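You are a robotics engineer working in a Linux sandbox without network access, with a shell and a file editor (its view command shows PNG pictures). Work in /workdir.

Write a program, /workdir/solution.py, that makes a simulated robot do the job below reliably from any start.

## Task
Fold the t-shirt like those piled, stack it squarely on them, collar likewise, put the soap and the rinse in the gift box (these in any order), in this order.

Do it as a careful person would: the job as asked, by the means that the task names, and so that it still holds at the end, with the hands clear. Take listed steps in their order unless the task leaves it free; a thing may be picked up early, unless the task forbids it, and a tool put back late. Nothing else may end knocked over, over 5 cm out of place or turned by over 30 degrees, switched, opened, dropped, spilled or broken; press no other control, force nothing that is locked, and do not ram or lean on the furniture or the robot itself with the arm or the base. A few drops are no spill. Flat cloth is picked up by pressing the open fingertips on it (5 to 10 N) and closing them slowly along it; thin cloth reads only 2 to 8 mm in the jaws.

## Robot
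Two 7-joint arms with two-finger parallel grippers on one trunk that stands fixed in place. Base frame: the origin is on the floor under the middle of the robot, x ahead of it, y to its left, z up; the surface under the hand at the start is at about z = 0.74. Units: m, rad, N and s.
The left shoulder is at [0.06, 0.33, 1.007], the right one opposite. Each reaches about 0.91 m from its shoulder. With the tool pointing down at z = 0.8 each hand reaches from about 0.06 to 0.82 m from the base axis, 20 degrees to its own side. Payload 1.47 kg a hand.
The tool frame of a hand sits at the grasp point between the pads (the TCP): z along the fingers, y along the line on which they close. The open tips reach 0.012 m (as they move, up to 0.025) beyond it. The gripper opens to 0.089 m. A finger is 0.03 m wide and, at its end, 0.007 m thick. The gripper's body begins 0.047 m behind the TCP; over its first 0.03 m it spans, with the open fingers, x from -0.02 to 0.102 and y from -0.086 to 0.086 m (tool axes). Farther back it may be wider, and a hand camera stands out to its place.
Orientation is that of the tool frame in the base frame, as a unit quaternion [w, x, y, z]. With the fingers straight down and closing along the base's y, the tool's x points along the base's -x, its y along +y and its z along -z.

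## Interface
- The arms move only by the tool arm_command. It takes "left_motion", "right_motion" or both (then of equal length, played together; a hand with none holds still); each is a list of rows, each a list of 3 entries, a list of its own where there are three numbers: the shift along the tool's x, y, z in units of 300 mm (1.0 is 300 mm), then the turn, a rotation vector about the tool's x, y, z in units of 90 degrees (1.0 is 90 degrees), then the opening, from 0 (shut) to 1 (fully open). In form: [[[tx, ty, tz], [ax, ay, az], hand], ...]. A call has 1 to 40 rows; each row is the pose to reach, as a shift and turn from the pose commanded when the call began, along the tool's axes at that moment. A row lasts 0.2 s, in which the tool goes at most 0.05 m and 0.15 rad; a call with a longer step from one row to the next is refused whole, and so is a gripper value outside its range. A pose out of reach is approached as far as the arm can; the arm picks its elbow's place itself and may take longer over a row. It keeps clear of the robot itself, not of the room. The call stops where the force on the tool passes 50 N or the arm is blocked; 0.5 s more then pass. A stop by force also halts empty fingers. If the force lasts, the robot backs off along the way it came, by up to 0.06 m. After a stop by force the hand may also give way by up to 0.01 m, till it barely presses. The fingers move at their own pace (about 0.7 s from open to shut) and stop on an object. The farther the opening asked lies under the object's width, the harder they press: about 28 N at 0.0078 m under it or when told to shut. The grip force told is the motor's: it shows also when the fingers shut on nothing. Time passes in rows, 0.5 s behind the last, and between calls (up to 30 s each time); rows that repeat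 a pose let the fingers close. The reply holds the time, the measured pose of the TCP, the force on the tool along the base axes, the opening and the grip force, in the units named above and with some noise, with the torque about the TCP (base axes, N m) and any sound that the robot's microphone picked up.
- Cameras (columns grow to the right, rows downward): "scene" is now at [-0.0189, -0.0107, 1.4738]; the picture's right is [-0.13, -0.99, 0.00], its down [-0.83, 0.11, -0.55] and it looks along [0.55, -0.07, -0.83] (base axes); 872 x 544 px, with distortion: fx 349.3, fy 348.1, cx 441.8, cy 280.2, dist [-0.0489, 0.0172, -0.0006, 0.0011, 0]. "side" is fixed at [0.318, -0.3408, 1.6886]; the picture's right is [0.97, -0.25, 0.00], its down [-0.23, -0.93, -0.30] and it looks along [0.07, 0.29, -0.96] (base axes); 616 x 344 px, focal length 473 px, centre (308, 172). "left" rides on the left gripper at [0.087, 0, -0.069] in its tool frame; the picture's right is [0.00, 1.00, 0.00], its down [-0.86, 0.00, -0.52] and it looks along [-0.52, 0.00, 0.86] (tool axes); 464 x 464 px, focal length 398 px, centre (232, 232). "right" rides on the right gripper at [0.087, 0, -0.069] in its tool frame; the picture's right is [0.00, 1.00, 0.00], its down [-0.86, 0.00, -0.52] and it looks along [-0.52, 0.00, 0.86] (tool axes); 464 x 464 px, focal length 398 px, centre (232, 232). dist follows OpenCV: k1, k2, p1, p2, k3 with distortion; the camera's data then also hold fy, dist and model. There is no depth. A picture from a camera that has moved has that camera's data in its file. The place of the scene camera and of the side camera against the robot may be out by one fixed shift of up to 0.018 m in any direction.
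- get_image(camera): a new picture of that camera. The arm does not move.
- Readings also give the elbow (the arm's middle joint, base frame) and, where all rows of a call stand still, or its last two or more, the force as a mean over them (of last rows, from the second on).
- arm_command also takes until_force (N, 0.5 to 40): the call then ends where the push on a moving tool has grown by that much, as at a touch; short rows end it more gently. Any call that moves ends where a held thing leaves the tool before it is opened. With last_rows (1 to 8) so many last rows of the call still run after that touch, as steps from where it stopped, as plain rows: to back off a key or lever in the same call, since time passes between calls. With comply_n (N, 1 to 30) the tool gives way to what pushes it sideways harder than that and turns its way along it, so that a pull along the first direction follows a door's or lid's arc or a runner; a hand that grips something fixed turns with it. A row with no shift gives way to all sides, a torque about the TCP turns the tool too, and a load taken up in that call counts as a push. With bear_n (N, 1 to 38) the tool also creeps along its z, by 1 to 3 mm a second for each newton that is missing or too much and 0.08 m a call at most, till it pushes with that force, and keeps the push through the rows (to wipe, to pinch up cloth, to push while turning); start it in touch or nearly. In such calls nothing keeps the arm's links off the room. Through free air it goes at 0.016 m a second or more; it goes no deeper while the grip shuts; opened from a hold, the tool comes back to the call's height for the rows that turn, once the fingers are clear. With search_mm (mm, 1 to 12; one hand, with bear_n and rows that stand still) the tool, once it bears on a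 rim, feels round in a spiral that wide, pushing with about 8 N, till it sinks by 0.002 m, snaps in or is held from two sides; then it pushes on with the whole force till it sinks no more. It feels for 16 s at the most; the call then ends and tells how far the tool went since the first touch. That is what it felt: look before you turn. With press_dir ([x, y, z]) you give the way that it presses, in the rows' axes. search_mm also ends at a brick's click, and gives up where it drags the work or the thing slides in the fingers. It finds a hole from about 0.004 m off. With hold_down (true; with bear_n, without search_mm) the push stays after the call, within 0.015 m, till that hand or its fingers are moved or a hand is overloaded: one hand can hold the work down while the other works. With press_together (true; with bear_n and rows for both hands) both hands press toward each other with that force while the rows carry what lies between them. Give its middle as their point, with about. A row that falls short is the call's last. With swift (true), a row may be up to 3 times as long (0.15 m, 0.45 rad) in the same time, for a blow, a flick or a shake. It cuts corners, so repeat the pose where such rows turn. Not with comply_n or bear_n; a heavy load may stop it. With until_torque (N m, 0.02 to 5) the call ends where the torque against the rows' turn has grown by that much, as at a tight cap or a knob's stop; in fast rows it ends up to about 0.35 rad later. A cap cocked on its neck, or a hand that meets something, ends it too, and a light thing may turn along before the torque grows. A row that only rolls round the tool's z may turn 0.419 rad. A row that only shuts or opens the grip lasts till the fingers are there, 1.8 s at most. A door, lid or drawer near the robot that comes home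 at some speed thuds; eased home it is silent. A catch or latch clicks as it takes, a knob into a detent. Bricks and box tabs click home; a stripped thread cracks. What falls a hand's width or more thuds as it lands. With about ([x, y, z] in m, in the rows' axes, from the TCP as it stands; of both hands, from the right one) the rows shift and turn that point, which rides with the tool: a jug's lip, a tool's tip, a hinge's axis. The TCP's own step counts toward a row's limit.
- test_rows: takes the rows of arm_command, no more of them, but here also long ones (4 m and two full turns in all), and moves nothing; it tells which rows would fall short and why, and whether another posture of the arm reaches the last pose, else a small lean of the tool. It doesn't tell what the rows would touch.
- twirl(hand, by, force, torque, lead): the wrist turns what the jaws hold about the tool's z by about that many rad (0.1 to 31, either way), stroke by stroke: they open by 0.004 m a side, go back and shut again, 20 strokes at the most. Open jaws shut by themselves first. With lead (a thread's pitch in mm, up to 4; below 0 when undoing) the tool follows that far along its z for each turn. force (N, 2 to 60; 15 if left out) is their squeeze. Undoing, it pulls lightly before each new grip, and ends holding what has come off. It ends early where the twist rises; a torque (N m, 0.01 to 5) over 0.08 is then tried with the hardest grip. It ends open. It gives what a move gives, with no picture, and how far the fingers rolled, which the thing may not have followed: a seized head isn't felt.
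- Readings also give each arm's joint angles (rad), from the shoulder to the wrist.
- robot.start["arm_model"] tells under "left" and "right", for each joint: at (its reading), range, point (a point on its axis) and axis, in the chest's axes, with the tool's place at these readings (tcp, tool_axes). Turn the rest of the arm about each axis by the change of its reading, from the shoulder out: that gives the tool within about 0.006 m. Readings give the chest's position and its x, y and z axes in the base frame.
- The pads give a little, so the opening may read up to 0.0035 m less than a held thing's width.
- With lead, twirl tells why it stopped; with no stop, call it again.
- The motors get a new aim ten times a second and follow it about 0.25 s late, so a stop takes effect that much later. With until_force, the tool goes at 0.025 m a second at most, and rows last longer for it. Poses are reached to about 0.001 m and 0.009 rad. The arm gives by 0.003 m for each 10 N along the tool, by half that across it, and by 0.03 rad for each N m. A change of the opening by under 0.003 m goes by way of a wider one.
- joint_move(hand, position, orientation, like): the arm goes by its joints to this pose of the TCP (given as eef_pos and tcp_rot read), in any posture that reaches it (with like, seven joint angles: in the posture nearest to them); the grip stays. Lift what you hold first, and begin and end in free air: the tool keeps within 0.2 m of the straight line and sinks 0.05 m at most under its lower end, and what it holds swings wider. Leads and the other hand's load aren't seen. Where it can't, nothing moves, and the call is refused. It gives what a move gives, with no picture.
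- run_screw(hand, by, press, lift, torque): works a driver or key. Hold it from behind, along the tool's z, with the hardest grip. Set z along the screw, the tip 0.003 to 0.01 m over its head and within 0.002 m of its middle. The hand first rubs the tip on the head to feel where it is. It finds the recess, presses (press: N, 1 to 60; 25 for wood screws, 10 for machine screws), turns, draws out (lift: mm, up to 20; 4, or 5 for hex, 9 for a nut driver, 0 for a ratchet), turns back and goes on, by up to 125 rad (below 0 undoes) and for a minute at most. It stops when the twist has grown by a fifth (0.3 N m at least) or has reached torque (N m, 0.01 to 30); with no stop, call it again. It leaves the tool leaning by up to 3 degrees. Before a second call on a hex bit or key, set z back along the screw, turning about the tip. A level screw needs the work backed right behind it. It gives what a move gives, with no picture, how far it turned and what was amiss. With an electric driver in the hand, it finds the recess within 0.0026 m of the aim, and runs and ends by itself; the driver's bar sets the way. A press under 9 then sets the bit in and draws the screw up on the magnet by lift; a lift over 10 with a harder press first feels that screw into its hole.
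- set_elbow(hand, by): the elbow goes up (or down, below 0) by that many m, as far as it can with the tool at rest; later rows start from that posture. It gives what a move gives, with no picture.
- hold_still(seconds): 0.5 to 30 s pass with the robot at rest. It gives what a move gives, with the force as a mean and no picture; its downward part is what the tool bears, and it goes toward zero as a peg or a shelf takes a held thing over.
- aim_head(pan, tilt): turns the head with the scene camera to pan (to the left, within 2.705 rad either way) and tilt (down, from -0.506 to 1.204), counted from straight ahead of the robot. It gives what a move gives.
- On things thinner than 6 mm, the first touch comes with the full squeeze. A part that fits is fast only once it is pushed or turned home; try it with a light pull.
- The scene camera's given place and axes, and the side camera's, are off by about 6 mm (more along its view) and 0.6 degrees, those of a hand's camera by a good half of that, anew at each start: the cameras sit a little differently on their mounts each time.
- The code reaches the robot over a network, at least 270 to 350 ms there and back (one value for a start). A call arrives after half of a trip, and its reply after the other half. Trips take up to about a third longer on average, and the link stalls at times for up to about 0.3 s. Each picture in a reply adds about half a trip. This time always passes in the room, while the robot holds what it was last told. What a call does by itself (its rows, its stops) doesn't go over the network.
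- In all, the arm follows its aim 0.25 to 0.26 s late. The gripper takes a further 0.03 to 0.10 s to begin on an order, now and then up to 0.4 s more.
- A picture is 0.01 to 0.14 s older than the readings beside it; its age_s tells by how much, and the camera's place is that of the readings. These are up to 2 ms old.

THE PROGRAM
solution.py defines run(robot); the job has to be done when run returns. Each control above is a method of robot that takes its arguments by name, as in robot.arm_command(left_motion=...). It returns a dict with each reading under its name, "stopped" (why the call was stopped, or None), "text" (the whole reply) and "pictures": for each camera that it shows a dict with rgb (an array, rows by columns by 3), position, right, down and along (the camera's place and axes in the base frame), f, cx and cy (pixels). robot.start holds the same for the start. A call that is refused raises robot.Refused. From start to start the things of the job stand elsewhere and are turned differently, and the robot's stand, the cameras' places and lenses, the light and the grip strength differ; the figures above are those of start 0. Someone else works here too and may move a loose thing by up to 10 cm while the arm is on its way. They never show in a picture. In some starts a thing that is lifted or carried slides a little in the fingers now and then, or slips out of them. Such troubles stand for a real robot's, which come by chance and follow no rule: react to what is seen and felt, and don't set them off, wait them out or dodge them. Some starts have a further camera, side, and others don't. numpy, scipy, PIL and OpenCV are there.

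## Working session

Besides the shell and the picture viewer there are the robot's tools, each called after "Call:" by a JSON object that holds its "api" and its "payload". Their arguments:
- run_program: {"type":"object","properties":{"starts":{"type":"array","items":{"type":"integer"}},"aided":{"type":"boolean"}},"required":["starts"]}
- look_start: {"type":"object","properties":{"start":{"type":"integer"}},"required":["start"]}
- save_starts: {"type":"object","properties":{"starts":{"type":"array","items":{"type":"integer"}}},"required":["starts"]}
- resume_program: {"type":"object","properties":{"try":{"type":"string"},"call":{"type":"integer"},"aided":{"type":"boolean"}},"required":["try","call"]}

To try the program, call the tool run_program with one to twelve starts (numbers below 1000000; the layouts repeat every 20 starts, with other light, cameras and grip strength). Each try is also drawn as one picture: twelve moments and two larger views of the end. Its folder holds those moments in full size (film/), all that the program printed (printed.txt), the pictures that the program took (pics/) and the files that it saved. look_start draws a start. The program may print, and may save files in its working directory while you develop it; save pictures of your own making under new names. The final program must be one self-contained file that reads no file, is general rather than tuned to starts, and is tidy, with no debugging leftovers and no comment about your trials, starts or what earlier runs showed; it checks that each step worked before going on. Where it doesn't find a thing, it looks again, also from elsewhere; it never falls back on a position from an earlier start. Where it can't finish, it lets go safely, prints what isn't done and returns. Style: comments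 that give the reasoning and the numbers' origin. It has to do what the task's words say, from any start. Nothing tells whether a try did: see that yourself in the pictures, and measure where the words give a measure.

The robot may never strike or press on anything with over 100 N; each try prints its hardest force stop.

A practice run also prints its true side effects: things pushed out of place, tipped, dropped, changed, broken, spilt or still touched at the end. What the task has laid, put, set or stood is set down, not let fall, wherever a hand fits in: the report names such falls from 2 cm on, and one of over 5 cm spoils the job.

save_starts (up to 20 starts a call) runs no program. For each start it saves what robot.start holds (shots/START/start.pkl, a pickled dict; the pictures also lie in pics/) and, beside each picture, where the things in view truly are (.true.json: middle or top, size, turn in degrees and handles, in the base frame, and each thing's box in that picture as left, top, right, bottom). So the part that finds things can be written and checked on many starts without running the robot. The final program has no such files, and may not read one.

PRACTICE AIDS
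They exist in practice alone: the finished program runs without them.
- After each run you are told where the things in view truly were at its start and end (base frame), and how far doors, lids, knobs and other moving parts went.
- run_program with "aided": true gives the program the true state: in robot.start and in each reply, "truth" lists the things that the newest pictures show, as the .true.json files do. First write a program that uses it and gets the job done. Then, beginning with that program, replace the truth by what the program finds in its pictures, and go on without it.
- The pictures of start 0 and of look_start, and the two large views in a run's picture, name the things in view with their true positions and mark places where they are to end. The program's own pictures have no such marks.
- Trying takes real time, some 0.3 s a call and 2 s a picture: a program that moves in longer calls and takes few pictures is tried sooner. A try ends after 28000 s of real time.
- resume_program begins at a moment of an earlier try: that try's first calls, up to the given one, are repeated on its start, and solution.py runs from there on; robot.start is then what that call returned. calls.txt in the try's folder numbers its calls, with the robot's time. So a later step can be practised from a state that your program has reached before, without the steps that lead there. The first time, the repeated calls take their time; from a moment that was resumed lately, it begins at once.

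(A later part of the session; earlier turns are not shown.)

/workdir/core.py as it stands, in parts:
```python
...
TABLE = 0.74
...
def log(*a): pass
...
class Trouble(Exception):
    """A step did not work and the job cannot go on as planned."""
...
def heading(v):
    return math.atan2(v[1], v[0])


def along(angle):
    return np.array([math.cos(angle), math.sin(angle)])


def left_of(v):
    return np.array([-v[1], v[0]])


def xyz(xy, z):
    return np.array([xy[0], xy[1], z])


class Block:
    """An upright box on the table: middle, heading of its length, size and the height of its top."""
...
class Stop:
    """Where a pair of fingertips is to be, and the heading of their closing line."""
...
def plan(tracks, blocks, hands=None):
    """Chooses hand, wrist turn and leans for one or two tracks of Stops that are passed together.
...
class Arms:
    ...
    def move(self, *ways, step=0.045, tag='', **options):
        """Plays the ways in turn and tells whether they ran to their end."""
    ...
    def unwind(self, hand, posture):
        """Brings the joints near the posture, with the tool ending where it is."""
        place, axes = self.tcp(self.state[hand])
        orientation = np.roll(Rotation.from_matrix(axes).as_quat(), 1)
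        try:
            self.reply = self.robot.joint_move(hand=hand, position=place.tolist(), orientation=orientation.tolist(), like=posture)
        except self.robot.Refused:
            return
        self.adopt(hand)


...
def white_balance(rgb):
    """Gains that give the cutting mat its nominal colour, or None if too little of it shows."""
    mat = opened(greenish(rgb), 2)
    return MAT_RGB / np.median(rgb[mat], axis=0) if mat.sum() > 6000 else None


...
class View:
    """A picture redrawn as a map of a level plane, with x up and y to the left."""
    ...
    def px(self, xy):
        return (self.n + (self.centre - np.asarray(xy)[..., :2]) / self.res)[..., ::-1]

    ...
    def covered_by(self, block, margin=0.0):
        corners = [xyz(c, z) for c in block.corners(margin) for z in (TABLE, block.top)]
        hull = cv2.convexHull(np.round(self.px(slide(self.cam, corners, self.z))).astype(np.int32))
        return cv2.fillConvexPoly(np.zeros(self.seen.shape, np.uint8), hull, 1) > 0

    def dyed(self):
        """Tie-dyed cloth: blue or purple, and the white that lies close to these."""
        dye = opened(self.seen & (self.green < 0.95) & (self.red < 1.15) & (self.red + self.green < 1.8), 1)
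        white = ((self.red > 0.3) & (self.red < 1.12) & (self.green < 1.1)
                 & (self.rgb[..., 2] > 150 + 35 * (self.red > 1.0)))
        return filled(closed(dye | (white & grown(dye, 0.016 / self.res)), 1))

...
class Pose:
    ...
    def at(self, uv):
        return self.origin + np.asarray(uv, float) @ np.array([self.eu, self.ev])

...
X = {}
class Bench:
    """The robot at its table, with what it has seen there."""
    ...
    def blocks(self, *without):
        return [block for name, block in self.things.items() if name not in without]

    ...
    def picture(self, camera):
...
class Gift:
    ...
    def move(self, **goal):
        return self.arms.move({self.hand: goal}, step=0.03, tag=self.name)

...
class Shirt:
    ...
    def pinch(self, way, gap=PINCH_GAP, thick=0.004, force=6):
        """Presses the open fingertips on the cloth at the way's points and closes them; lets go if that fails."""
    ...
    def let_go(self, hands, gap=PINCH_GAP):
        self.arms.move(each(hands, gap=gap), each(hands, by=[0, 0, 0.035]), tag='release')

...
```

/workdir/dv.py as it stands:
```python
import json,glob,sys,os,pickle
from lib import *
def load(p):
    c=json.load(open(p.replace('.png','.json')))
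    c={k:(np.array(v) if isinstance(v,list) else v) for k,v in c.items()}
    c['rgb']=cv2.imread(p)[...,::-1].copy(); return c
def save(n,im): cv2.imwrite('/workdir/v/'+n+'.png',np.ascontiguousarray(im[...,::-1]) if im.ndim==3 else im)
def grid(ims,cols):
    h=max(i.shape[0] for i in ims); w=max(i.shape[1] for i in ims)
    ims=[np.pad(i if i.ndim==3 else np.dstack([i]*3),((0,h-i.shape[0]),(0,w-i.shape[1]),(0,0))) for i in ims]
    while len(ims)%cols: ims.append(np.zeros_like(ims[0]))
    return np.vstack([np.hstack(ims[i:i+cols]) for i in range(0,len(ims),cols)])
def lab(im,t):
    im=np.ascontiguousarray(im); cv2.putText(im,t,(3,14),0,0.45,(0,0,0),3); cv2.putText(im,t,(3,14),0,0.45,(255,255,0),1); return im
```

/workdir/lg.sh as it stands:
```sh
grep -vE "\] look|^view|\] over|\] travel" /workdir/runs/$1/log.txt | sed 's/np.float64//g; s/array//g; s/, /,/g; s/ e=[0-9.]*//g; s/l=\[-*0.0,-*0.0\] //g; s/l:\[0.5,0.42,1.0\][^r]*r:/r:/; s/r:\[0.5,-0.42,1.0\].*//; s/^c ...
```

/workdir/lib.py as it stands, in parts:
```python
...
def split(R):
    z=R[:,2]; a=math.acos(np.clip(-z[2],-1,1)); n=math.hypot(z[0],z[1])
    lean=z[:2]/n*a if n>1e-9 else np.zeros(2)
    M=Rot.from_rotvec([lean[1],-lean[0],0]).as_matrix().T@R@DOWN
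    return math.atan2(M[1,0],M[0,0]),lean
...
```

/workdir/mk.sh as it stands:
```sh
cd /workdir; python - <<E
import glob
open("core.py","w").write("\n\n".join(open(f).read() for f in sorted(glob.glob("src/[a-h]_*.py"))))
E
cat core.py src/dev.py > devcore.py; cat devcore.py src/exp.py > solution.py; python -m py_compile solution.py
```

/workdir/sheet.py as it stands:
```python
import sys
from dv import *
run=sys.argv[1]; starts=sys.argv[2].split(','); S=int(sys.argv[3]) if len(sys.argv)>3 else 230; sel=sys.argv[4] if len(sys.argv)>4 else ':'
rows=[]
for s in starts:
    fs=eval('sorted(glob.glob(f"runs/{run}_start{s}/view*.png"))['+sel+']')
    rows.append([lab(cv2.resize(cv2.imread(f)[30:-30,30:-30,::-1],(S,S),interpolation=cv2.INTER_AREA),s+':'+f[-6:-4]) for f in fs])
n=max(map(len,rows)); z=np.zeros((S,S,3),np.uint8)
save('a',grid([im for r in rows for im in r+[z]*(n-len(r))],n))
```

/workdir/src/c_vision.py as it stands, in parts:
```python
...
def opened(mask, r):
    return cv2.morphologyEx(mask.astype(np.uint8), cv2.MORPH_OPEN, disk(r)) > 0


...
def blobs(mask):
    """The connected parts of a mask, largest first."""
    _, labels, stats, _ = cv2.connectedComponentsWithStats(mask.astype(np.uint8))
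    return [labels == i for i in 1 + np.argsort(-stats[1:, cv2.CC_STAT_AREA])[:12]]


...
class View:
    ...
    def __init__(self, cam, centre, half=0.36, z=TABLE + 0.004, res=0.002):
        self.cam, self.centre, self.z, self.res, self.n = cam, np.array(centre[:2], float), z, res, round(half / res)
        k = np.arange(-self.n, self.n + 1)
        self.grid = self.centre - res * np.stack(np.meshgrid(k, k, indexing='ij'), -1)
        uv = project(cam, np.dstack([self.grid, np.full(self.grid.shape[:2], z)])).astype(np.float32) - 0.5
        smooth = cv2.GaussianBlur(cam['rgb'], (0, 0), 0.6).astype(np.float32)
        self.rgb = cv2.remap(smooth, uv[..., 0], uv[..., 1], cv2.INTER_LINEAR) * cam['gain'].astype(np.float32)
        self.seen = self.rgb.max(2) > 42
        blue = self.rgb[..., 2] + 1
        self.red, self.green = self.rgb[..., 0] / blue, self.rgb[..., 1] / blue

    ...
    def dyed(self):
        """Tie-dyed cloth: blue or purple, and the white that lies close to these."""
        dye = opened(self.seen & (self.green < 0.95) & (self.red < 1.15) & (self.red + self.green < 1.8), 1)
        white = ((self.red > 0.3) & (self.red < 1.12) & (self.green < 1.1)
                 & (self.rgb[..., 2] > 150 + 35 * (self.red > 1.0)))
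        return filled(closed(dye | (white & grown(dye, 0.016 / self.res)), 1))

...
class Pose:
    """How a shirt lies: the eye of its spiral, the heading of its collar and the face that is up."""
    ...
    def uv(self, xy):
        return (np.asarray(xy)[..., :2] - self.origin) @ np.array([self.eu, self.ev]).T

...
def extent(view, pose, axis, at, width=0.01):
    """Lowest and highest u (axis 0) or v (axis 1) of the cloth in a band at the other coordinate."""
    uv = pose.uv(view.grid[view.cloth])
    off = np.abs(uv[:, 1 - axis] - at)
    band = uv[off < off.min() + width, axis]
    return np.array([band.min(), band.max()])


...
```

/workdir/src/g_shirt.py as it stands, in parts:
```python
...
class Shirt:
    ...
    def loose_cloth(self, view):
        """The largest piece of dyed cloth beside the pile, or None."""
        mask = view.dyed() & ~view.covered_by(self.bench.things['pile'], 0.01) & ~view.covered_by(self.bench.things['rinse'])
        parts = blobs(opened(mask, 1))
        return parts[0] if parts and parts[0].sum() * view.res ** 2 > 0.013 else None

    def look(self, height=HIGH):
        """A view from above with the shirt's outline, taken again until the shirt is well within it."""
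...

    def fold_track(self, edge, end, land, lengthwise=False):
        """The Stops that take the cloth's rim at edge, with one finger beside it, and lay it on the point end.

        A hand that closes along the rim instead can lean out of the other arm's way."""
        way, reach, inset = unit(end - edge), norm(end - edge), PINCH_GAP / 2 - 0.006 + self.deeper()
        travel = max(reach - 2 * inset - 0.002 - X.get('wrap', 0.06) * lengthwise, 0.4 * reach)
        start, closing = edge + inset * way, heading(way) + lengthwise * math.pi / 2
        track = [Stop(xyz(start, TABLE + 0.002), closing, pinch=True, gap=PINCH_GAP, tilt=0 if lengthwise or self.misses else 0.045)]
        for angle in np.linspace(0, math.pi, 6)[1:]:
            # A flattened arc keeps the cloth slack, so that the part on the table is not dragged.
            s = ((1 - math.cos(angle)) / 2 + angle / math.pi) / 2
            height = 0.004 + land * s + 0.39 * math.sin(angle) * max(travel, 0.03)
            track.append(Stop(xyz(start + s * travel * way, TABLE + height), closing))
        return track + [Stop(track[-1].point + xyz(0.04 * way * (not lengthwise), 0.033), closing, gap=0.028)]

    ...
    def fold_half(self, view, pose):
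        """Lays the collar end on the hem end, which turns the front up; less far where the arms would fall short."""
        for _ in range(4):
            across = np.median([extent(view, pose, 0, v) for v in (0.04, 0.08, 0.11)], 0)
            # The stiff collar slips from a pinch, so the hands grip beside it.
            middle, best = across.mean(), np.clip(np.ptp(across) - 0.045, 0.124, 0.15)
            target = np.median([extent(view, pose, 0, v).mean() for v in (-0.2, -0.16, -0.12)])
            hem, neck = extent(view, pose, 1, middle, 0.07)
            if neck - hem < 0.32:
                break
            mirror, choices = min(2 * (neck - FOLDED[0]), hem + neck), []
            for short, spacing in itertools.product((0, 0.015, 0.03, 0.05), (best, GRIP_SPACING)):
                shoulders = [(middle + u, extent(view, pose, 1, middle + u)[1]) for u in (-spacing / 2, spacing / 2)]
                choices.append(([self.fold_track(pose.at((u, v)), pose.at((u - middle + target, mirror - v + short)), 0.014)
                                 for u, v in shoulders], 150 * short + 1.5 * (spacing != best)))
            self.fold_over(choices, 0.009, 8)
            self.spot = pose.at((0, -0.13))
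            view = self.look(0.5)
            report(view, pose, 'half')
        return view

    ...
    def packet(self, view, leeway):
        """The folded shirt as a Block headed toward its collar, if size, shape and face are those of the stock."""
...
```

View /workdir/v/a.png

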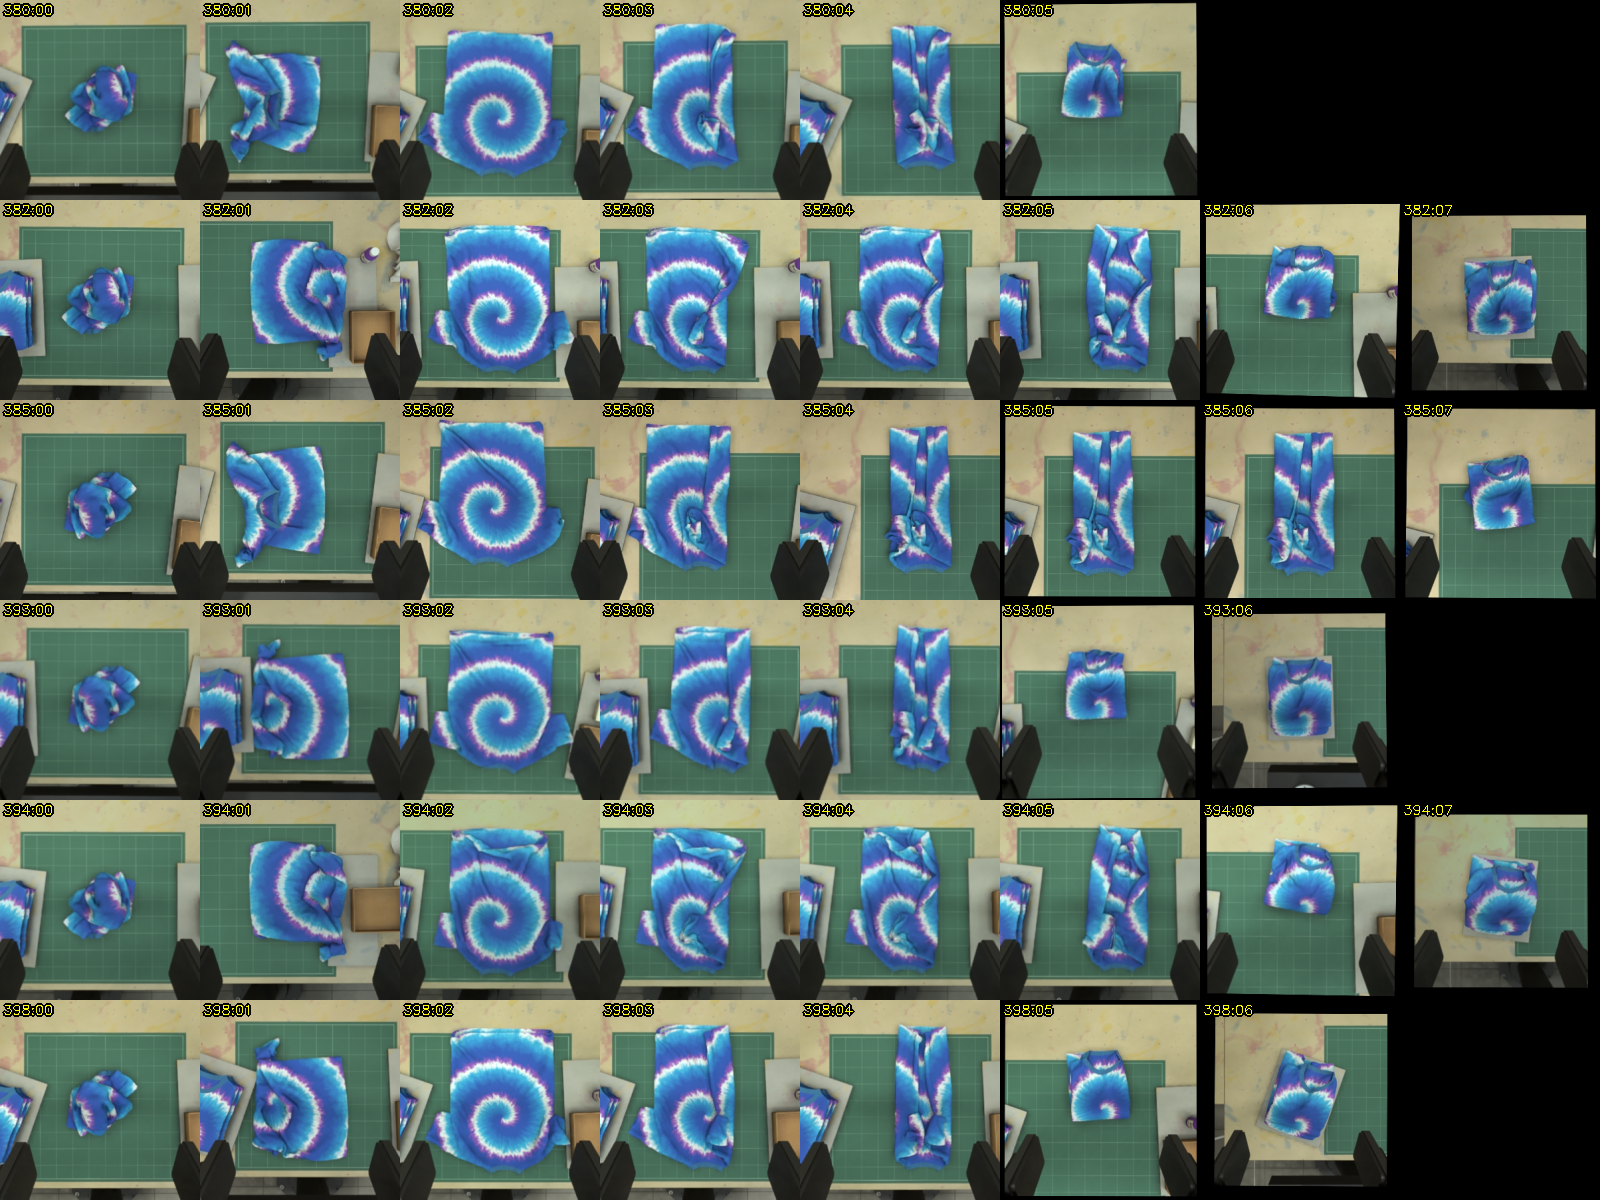

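```bash
cd /workdir; sh lg.sh 013_start380 200 | tail -12; ls runs/013_start380/pics | tail -14; sh lg.sh 013_start390 220 | grep -A3 "^fold plan" | tail -22; python sheet.py 013 390 260 2:8
```

```text
   u: {-0.24: [-79.0,99.0],-0.18: [-72.0,106.0],-0.12: [-66.0,114.0],-0.06: [-64.0,114.0],0: [-64.0,114.0],0.06: [-64.0,114.0],0.11: [-64.0,114.0]} 
   v: {-0.14: [-252.0,-132.0],-0.07: [-264.0,-80.0],0: [-292.0,-76.0],0.07: [-304.0,-78.0],0.14: [-176.0,-82.0]}
packet Block([0.6512,0.023],355.2,[0.223,0.178],0.758) Pose([0.5915,0.0353],355.0,-1,misfit 0.112) stray 0.003986182614617542
face (([-0.007, 0.061]),(0.0049318372875308825))
pile Block([0.4188,0.3957],-22.2,[0.232,0.199],0.808) [Pose([0.367,0.4185],335.9,-1,misfit 0.041),Pose([0.3667,0.4195],335.7,-1,misfit 0.038)]
carry plan 4.01 ('left','right') (0.03,0,0)
[t=271.0] touch  l:[0.564,0.099,0.763] y=4.63 l=[0.17,-0.32] g=0.0502 F=[0.5,-0.4,-0.1] r:[0.552,-0.037,0.763] y=4.63 l=[0.21,0.16] g=0.0505 F=[0.0,-0.1,0.9]
[t=274.6] pinch  SHORT l:[0.573,0.094,0.749] y=4.63 l=[0.19,-0.32] g=0.0085 F=[-0.1,0.1,5.8] r:[0.558,-0.032,0.747] y=4.63 l=[0.22,0.17] g=0.0079 F=[-1.1,-1.3,5.5]
[t=279.4] carry  l:[0.575,0.405,1.04] y=4.33 g=0.0080 F=[-0.8,-1.6,1.2] r:[0.524,0.279,1.04] y=4.33 l=[0.08,0.6] g=0.0073 F=[0.8,2.7,-0.8]
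[t=283.1] lay  l:[0.382,0.484,0.832] y=4.33 l=[-0.27,-0.13] g=0.0080 F=[0.4,-2.0,-0.7] r:[0.331,0.358,0.832] y=4.33 l=[0.23,0.19] g=0.0073 F=[0.8,0.3,0.8]
[t=284.6] settle STOP l:[0.381,0.484,0.828] y=4.32 l=[-0.27,-0.12] g=0.0080 F=[-0.7,-0.4,1.0] r:[0.331,0.358,0.827] y=4.33 l=[0.23,0.18] g=0.0073 F=[-0.4,0.1,1.1]
[t=287.2] release  l:[0.366,0.49,0.86] y=4.33 l=[-0.27,-0.14] g=0.0299 F=[0.3,-0.2,-0.4] r:[0.315,0.365,0.86] y=4.33 l=[0.23,0.19] g=0.0300 F=[0.5,0.4,-0.6]
155_right.json
155_right.png
157_scene.json
157_scene.png
159_left.json
159_left.png
161_scene.json
161_scene.png
163_left.json
163_left.png
165_scene.json
165_scene.png
167_left.json
167_left.png
[t=224.3] pinch  l:[0.416,0.095,0.742] y=3.14 l=[0.01,-0.04] g=0.0028 F=[-0.5,-1.5,6.8] r:[0.7,0.027,0.745] y=3.15 l=[0.18,-0.05] g=0.0028 F=[0.0,-1.6,6.0]
[t=227.3] fold  l:[0.414,-0.126,0.752] y=3.15 l=[0.04,-0.3] g=0.0023 F=[0.6,0.9,1.8] r:[0.697,-0.055,0.752] y=3.15 g=0.0028 F=[-0.2,-0.5,2.9]
--
fold plan 1.75 extra 0.0 ('right','left')
[t=249.3] touch  l:[0.306,-0.048,0.755] y=4.77 l=[0.06,-0.24] g=0.0396 F=[0.2,-0.9,-0.2] r:[0.312,-0.198,0.755] y=1.63 l=[0.06,-0.24] g=0.0395 F=[-0.9,-0.4,0.0]
[t=252.2] pinch  l:[0.302,-0.05,0.745] y=4.77 l=[0.05,-0.23] g=0.0000 F=[0.6,1.2,8.2] r:[0.315,-0.201,0.745] y=1.62 l=[0.06,-0.23] g=0.0027 F=[0.1,-0.2,11.1]
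[t=254.8] release  l:[0.302,-0.05,0.78] y=4.77 l=[0.05,-0.23] g=0.0402 F=[0.0,0.4,0.9] r:[0.315,-0.201,0.78] y=1.62 l=[0.06,-0.23] g=0.0403 F=[0.0,-0.4,1.1]
--
fold plan 1.14 extra 0.0 ('right','left')
[t=276.9] touch  l:[0.303,-0.053,0.755] y=4.78 l=[0.01,-0.18] g=0.0405 F=[0.1,0.1,-0.9] r:[0.319,-0.203,0.755] y=1.64 l=[0.01,-0.18] g=0.0407 F=[0.5,0.1,-0.6]
[t=279.4] pinch  l:[0.302,-0.055,0.745] y=4.78 l=[0.01,-0.19] g=0.0000 F=[0.1,0.5,9.1] r:[0.318,-0.202,0.745] y=1.64 l=[0.01,-0.18] g=0.0029 F=[1.1,1.3,10.3]
[t=282.3] release  l:[0.302,-0.055,0.78] y=4.78 l=[0.01,-0.19] g=0.0400 F=[0.5,0.3,-0.7] r:[0.318,-0.202,0.78] y=1.64 l=[0.01,-0.18] g=0.0401 F=[0.4,0.2,-0.1]
--
fold plan 1.14 extra 0.0 ('right','left')
[t=302.2] touch  l:[0.3,-0.055,0.755] y=4.78 l=[0.01,-0.18] g=0.0400 F=[0.5,0.2,1.0] r:[0.321,-0.205,0.755] y=1.65 l=[0.01,-0.18] g=0.0399 F=[-0.5,0.1,-0.8]
[t=304.6] pinch  l:[0.3,-0.057,0.745] y=4.78 l=[0.01,-0.18] g=0.0001 F=[0.5,-0.6,8.0] r:[0.325,-0.206,0.746] y=1.65 l=[0.02,-0.18] g=0.0045 F=[0.3,-0.5,8.7]
[t=307.3] release  l:[0.3,-0.057,0.78] y=4.78 l=[0.01,-0.18] g=0.0401 F=[0.4,0.0,-0.3] r:[0.325,-0.206,0.781] y=1.65 l=[0.02,-0.18] g=0.0403 F=[0.4,-0.2,0.1]
--
fold plan 2.32 extra 0.0 ('right','left')
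hazard 0.001 2
[t=331.4] touch  l:[0.278,-0.059,0.755] y=4.79 l=[0.02,-0.24] g=0.0401 F=[0.7,-0.2,-0.3] r:[0.304,-0.209,0.755] y=1.66 l=[0.02,-0.24] g=0.0401 F=[-0.6,-0.2,-0.4]
[t=333.9] pinch  l:[0.277,-0.064,0.745] y=4.79 l=[0.03,-0.24] g=0.0000 F=[0.7,0.0,7.2] r:[0.306,-0.209,0.745] y=1.66 l=[0.03,-0.24] g=0.0024 F=[0.9,-0.3,10.1]
```

View /workdir/v/a.png

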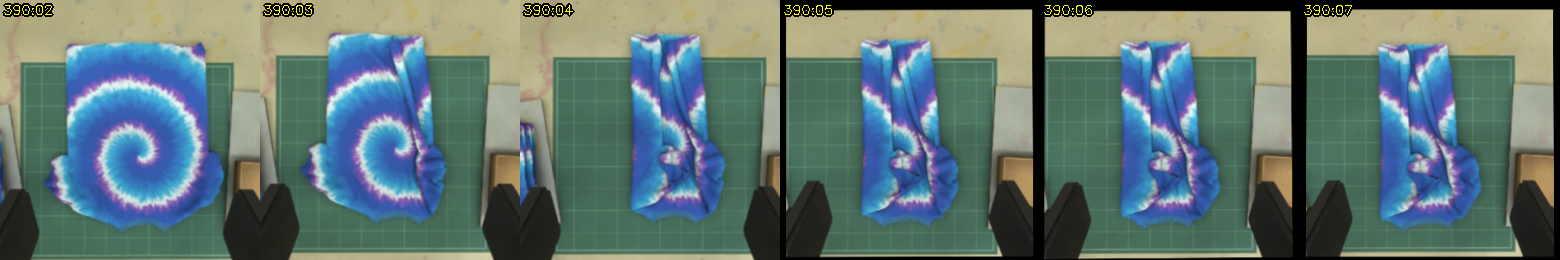

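```bash
cd /workdir; cat > t11.py <<'E'
import sys,re,pickle
from dv import *
from core import *
ims=[]
for d in sorted(glob.glob('runs/01[3]_start*'))+sorted(glob.glob('runs/012_start3[2-4]*')):
    L=open(d+'/log.txt').read().split('\n'); v=None; rims=False; half=False
    for l in L:
        if l.startswith('packet'): break
        if l.startswith('view'): v=int(l.split()[1])
        if l.startswith('rims'): rims=True
        if l.startswith('fold plan'): half=not rims; rims=False
        if half and '] touch' in l: T=re.findall(r'([lr]):\[([^,]*), ([^,]*), ([^]]*)\] y=(\S*)',l)
        if half and '] pinch' in l:
            G=re.findall(r'g=(\S*)',l); Q=re.findall(r'([lr]):\[([^,]*), ([^,]*), ([^]]*)\] y=(\S*)',l); half=False
            cam,c,z=pickle.load(open(f'{d}/view{v:02d}.pkl','rb'))
            P=np.array([[float(t[1]),float(t[2])] for t in T]); view=View(cam,P.mean(0)+[0.02,0],0.12,res=0.001)
            im=np.clip(view.rgb*1.2,0,255).astype(np.uint8).copy()
            for t,q,g in zip(T,Q,G):
                p=np.array([float(t[1]),float(t[2])]); e=along(float(t[4])+math.pi/2); n=left_of(e)
                col=(255,0,0) if float(g)<0.001 else (255,255,0)
                for s in (-1,1): cv2.line(im,tuple(view.px(p+s*0.02*e+0.012*n).astype(int).tolist()),tuple(view.px(p+s*0.02*e-0.012*n).astype(int).tolist()),col,1)
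                cv2.circle(im,tuple(view.px([float(q[1]),float(q[2])]).astype(int).tolist()),2,col,-1)
            ims.append(lab(im[60:210],d[-3:]+' '+' '.join('%.1f'%(1000*float(g)) for g in G)))
ims+=[0*ims[0]]*(-len(ims)%6); save('a',grid(ims,6))
E
python t11.py
```

```text
(no output)
```

View /workdir/v/a.png

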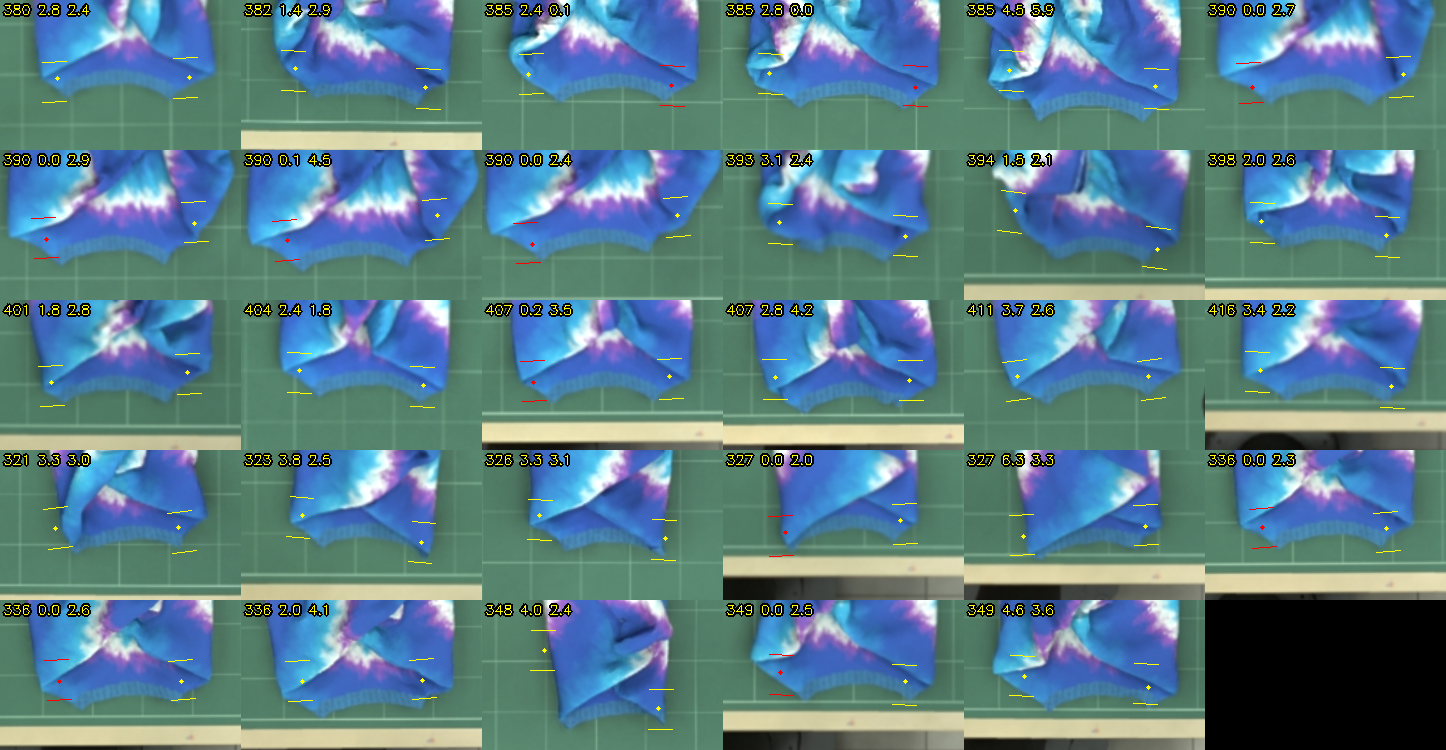

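```bash
cd /workdir; grep -n "survey\|^berth\|^shifted\|^located\|^view 4" runs/013_start390/log.txt | cut -c1-400; grep -n " 2[34][0-9]\.[0-9]" runs/013_start390/calls.txt | cut -c1-110 | head -20; python - <<'E'
from dv import *
from core import *
import json
def load(f):
    j=json.load(open(f.replace('.png','.json'))); c=dict(j); c['rgb']=cv2.imread(f)[...,::-1].copy()
    for k in ('position','right','down','along'): c[k]=np.array(c[k],float)
    c['gain']=white_balance(c['rgb']); return c
c=load('runs/013_start380/pics/157_scene.png'); print(c['gain'])
v=View(c,(0.55,0),0.7,TABLE+0.02,0.004); pile=Block([0.4188,0.3957],math.radians(-22.2),[0.232,0.199],0.808)
m=v.dyed(); im=np.clip(v.rgb,0,255).astype(np.uint8); o=im.copy(); o[m]=(255,0,0); o[v.covered_by(pile,0.01)&m]=(255,255,0)
save('a',np.hstack([cv2.resize(c['rgb'],(1125,702)),cv2.resize(o,(702,702))]))
E
```

```text
10:located gift box Block([0.3707, -0.3895],176.7,[0.149, 0.124],0.784)
13:located rinse Block([0.487, -0.3425],0.0,[0.036, 0.036],0.822)
16:located soap Block([0.457, -0.243],158.1,[0.062, 0.04],0.770)
18:survey 0.194 {'pile': Block([0.4036, 0.282],10.9,[0.232, 0.199],0.808), 'gift box': Block([0.3707, -0.3895],176.7,[0.149, 0.124],0.784), 'rinse': Block([0.487, -0.3425],0.0,[0.036, 0.036],0.822), 'soap': Block([0.457, -0.243],158.1,[0.062, 0.04],0.770), 'rag': Block([0.6322, -0.5467],127.3,[0.133, 0.107],0.800)}
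19:berth (np.float64(-0.32335561224013226), np.float64(0.14478919253719563)) Block([0.3707, -0.3895],176.7,[0.149, 0.124],0.784)
31:located rinse Block([0.3757, -0.5215],0.0,[0.036, 0.036],0.822)
44:located soap Block([0.2457, -0.5635],158.1,[0.062, 0.04],0.770)
107:shifted Pose([0.4576, -0.1156],180.4,1,misfit 0.016)
120:view 4 [ 0.5  -0.06]
100:100 231.6 s arm_command
101:101 234.8 s arm_command
102:102 236.9 s joint_move
103:103 239.2 s arm_command
104:104 239.5 s get_image
105:105 242.6 s arm_command
106:106 245.0 s arm_command
107:107 247.0 s arm_command
108:108 249.3 s arm_command
[0.79120879 0.89430894 0.94736842]
```

View /workdir/v/a.png

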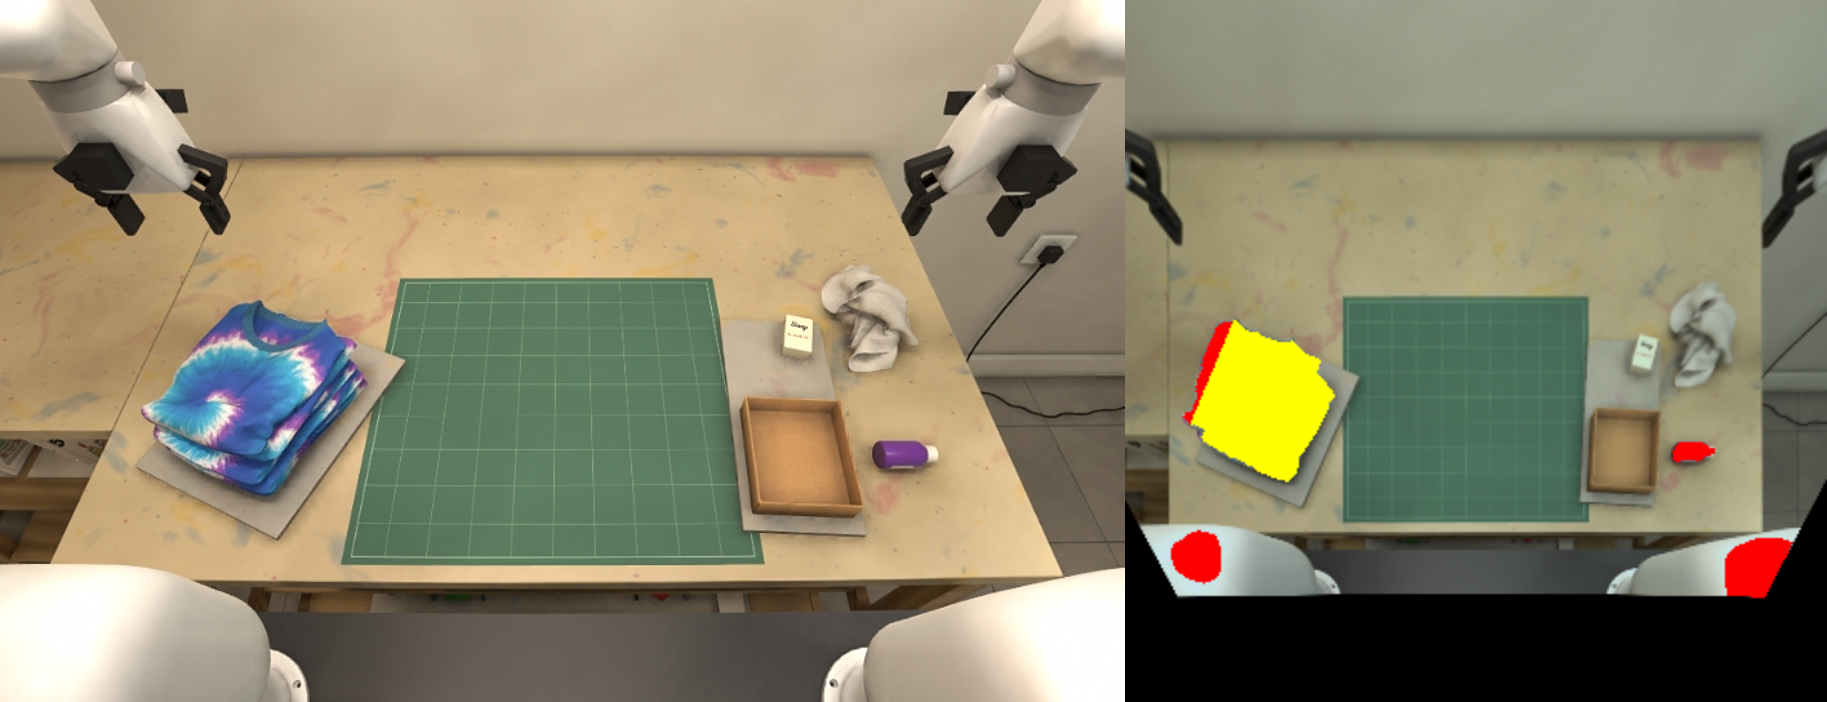

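```bash
cd /workdir; python - <<'E'
def edit(p,pairs):
    s=open(p).read()
    for a,b in pairs:
        assert s.count(a)==1,(a,s.count(a)); s=s.replace(a,b)
    open(p,'w').write(s)
edit('src/c_vision.py',[("""        self.rgb = cv2.remap(smooth, uv[..., 0], uv[..., 1], cv2.INTER_LINEAR) * cam['gain'].astype(np.float32)
        self.seen = self.rgb.max(2) > 42
""","""        raw = cv2.remap(smooth, uv[..., 0], uv[..., 1], cv2.INTER_LINEAR)
        self.rgb = raw * cam['gain'].astype(np.float32)
        self.seen, self.glare = self.rgb.max(2) > 42, raw[..., 0] > 225
"""),("dye = opened(self.seen & (self.green","dye = opened(self.seen & ~self.glare & (self.green")])
edit('src/g_shirt.py',[("        parts = blobs(opened(mask, 1))\n","        parts = blobs(opened(mask & (view.grid[..., 0] > self.bench.edge - 0.05), 1))\n"),
("    def fold_track(self, edge, end, land, lengthwise=False):","    def fold_track(self, edge, end, land, lengthwise=False, tilt=0.045):"),
("tilt=0 if lengthwise or self.misses else 0.045","tilt=0 if lengthwise else tilt"),
("shoulders = [(middle + u, extent(view, pose, 1, middle + u)[1]) for","shoulders = [(middle + u, extent(view, pose, 1, middle + u, 0.003)[1] - X.get('hb', 0)) for"),
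("mirror - v + short)), 0.014)","mirror - v + short)), 0.014, tilt=X.get('ht', 0.045))"),
])
E
cat > src/exp.py <<'E'
def run(robot):
    bench = Bench(robot); shirt = Shirt(bench); r = math.radians
    bench.edge = 0.194; bench.lane = (-0.323, 0.145)
    bench.things = {'pile': Block([0.4036, 0.282], r(10.9), [0.232, 0.199], 0.808), 'gift box': Block([0.3707, -0.3895], r(176.7), [0.149, 0.124], 0.784), 'rinse': Block([0.3757, -0.5215], 0.0, [0.036, 0.036], 0.822)}
    pose = Pose([0.4576, -0.1156], r(180.4), 1)
    X.update(hb=0, ht=0.14)
    shirt.spot = np.array([0.5, -0.06]); view = shirt.look()
    orig = shirt.fold_over; n = [0]
    def once(*a):
        if n[0] == 1: raise Trouble('x')
        n[0] += 1; orig(*a)
    shirt.fold_over = once
    try: shirt.packet(shirt.fold_half(view, pose), 1)
    except Trouble: pass
    print(''.join(l for l in open('log.txt') if '] pinch' in l or l.startswith(('packet', 'face', 'fold plan'))))
E
sh mk.sh
```

```text
(no output)
```

Call:
{"api": "resume_program", "payload": {"try": "013_start390", "call": 104, "aided": true}}

```text
start 390: the program ran to its end; ended at 269 s after 14 calls; force stops 0; side effects: none; picture: runs/014_start390/film.png
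truly, at the start (base frame, m): tie-dyed t-shirt middle [0.461, -0.066, 0.772], its own corners (two of the hem, then the upper outer ends) [[0.382, -0.07, 0.741], [0.454, -0.062, 0.741], [0.51, -0.164, 0.741], [0.406, 0.011, 0.741]], the middle of its top edge [0.545, -0.088, 0.745], 20% lying open; soap middle [0.458, -0.242, 0.752], turned 67.0 degrees; gift box top [0.372, -0.389, 0.753], turned -93.0 degrees; rinse middle [0.489, -0.342, 0.785], turned -112.0 degrees; gift box middle [0.372, -0.389, 0.766], turned -93.0 degrees; gift board middle [0.442, -0.393, 0.744], turned -93.0 degrees; folded stock shirt middle [0.414, 0.282, 0.801], turned -81.0 degrees; folded stock shirt middle [0.414, 0.276, 0.78], turned -80.0 degrees; bandana middle [0.586, -0.56, 0.765], its own corners [[0.565, -0.58, 0.741], [0.492, -0.507, 0.747], [0.572, -0.609, 0.765], [0.709, -0.566, 0.741]], 17% lying open; folded stock shirt middle [0.425, 0.288, 0.759], turned -82.0 degrees; market board middle [0.418, 0.282, 0.744], turned -81.0 degrees
truly, at the end (base frame, m): tie-dyed t-shirt middle [0.488, -0.113, 0.748], its own corners (two of the hem, then the upper outer ends) [[0.702, -0.056, 0.756], [0.694, -0.09, 0.757], [0.433, -0.204, 0.757], [0.393, -0.123, 0.747]], the middle of its top edge [0.293, -0.125, 0.742], 53% lying open; soap middle [0.247, -0.563, 0.752], turned 69.0 degrees; gift box top [0.372, -0.389, 0.753], turned -93.0 degrees; rinse middle [0.377, -0.521, 0.776], turned -112.0 degrees; gift board middle [0.442, -0.393, 0.744], turned -93.0 degrees; gift box middle [0.372, -0.389, 0.766], turned -93.0 degrees; bandana middle [0.586, -0.56, 0.765], its own corners [[0.565, -0.58, 0.741], [0.492, -0.507, 0.747], [0.572, -0.609, 0.765], [0.709, -0.566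, 0.741]], 17% lying open
fold plan 2.92 extra 0.0 ('right', 'left')
c=0.03[  288s t=256.9] pinch  l:[0.312, -0.052, 0.746] y=4.77 l=[0.16, -0.29] g=0.0000 F=[-0.1, 1.1, 8.0] e=0.03 r:[0.317, -0.198, 0.746] y=1.63 l=[0.16, -0.29] g=0.0022 F=[-2.0, -0.3, 9.8] e=0.11
```

```bash
cd /workdir; cat > src/exp.py <<'E'
def run(robot):
    bench = Bench(robot); shirt = Shirt(bench); r = math.radians
    bench.edge = 0.194; bench.lane = (-0.323, 0.145)
    bench.things = {'pile': Block([0.4036, 0.282], r(10.9), [0.232, 0.199], 0.808), 'gift box': Block([0.3707, -0.3895], r(176.7), [0.149, 0.124], 0.784), 'rinse': Block([0.3757, -0.5215], 0.0, [0.036, 0.036], 0.822)}
    pose = Pose([0.4576, -0.1156], r(180.4), 1)
    for u, depth, gap, tilt, turn, force in [(0.078, 0.014, 0.04, 0.045, 0, 8), (0.063, 0.024, 0.06, 0.045, 0, 8), (0.063, 0.03, 0.04, 0.0, 0, 8), (0.078, 0.024, 0.04, 0.0, 0, 8)]:
        shirt.spot = np.array([0.4, -0.1]); view = shirt.look(0.5)
        v = extent(view, pose, 1, u, 0.003)[1]
        stop = Stop(xyz(pose.at((u, v - depth)), TABLE + 0.002), heading(-pose.ev) + turn, True, gap, tilt)
        cost, ways, hands = plan([[stop]], bench.blocks(), ('left',))
        ok = shirt.pinch(ways[0], gap, 0.009, force)
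        print(u, round(v, 3), depth, gap, tilt, turn, ok, bench.arms.gap('left'))
        if ok:
            bench.arms.move({'left': dict(by=[0.01, 0, 0.05])}); print('  lifted', bench.arms.gap('left'))
            log('view', View(bench.picture('scene'), (0.4, -0.1), 0.2))
            bench.arms.move({'left': dict(by=[-0.01, 0, -0.045])}); shirt.let_go(['left'], gap)
E
sh mk.sh
```

```text
(no output)
```

Call:
{"api": "resume_program", "payload": {"try": "013_start390", "call": 104, "aided": true}}

```text
start 390: the program ran to its end; ended at 340 s after 52 calls; force stops 0; side effects: none; picture: runs/015_start390/film.png
truly, at the start (base frame, m): tie-dyed t-shirt middle [0.461, -0.066, 0.772], its own corners (two of the hem, then the upper outer ends) [[0.382, -0.07, 0.741], [0.454, -0.062, 0.741], [0.51, -0.164, 0.741], [0.406, 0.011, 0.741]], the middle of its top edge [0.545, -0.088, 0.745], 20% lying open; soap middle [0.458, -0.242, 0.752], turned 67.0 degrees; gift box top [0.372, -0.389, 0.753], turned -93.0 degrees; rinse middle [0.489, -0.342, 0.785], turned -112.0 degrees; gift box middle [0.372, -0.389, 0.766], turned -93.0 degrees; gift board middle [0.442, -0.393, 0.744], turned -93.0 degrees; folded stock shirt middle [0.414, 0.282, 0.801], turned -81.0 degrees; folded stock shirt middle [0.414, 0.276, 0.78], turned -80.0 degrees; bandana middle [0.586, -0.56, 0.765], its own corners [[0.565, -0.58, 0.741], [0.492, -0.507, 0.747], [0.572, -0.609, 0.765], [0.709, -0.566, 0.741]], 17% lying open; folded stock shirt middle [0.425, 0.288, 0.759], turned -82.0 degrees; market board middle [0.418, 0.282, 0.744], turned -81.0 degrees
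truly, at the end (base frame, m): tie-dyed t-shirt middle [0.468, -0.107, 0.748], its own corners (two of the hem, then the upper outer ends) [[0.683, -0.051, 0.757], [0.675, -0.085, 0.757], [0.407, -0.197, 0.757], [0.369, -0.116, 0.747]], the middle of its top edge [0.275, -0.101, 0.742], 53% lying open; soap middle [0.247, -0.563, 0.752], turned 69.0 degrees; gift box top [0.372, -0.389, 0.753], turned -93.0 degrees; rinse middle [0.377, -0.521, 0.776], turned -112.0 degrees; gift board middle [0.442, -0.393, 0.744], turned -93.0 degrees; gift box middle [0.372, -0.389, 0.766], turned -93.0 degrees; bandana middle [0.586, -0.56, 0.765], its own corners [[0.565, -0.58, 0.741], [0.492, -0.507, 0.747], [0.572, -0.609, 0.765], [0.709, -0.566, 0.741]], 17% lying open; folded stock shirt middle [0.414, 0.276, 0.78], turned -80.0 degrees; folded stock shirt middle [0.414, 0.282, 0.801], turned -81.0 degrees; folded stock shirt middle [0.425, 0.288, 0.759], turned -82.0 degrees; market board middle [0.418, 0.282, 0.744], turned -81.0 degrees
0.078 0.153 0.014 0.04 0.045 0 False 0.0401
0.063 0.172 0.024 0.06 0.045 0 True 0.0048
  lifted 0.0044
0.063 0.185 0.03 0.04 0.0 0 True 0.004
  lifted 0.0029
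0.078 0.185 0.024 0.04 0.0 0 True 0.002
  lifted 0.002
```

```bash
cd /workdir; python - <<E
from dv import *
fs=sorted(glob.glob("runs/015_start390/view*.png"))
def c(im): n=im.shape[0]//2; return cv2.resize(im[n-60:n+100,n-80:n+80],(320,320))
ims=[lab(c(cv2.imread(f)[...,::-1]),f[-6:-4]) for f in fs]; ims+=[0*ims[0]]*(-len(ims)%4)
save('a',grid(ims,4))
E
```

```text
(no output)
```

View /workdir/v/a.png

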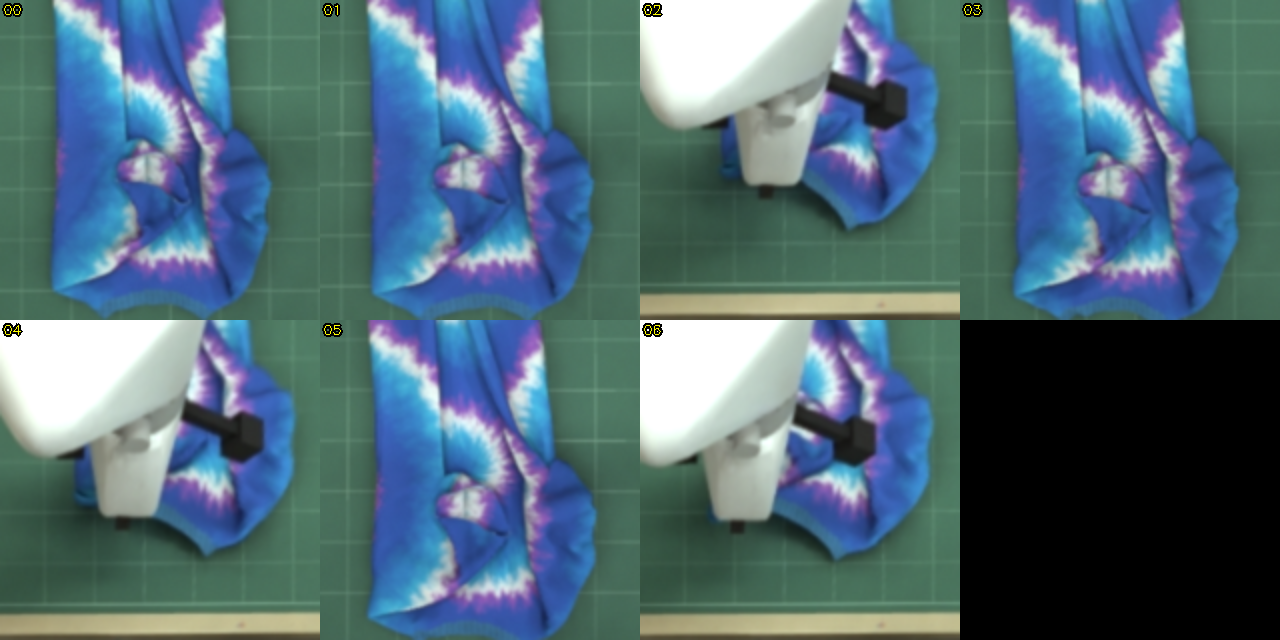

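```bash
cd /workdir; cat > t12.py <<'E'
import sys,re,pickle
from dv import *
from core import *
d='runs/'+sys.argv[1]; a,b=int(sys.argv[2]),int(sys.argv[3]); ims={}; v=None
for l in open(d+'/log.txt'):
    if l.startswith('view'):
        v=int(l.split()[1])
        if a<=v<=b:
            cam,c,z=pickle.load(open(f'{d}/view{v:02d}.pkl','rb')); view=View(cam,c,0.3); ims[v]=np.clip(view.rgb*1.15,0,255).astype(np.uint8).copy()
    if v in ims and '] touch' in l:
        for h,x,y,z in re.findall(r'([lr]):\[([^,]*), ([^,]*), ([^]]*)\] y=',l):
            if float(z)<0.9: cv2.circle(ims[v],tuple(view.px([float(x),float(y)]).astype(int).tolist()),4,(255,0,0) if h=='r' else (255,255,0),2)
ims=[lab(cv2.resize(im,(300,300)),str(v)) for v,im in ims.items()]; ims+=[0*ims[0]]*(-len(ims)%4); save('a',grid(ims,4))
E
python t12.py 013_start390 9 20
```

```text
(no output)
```

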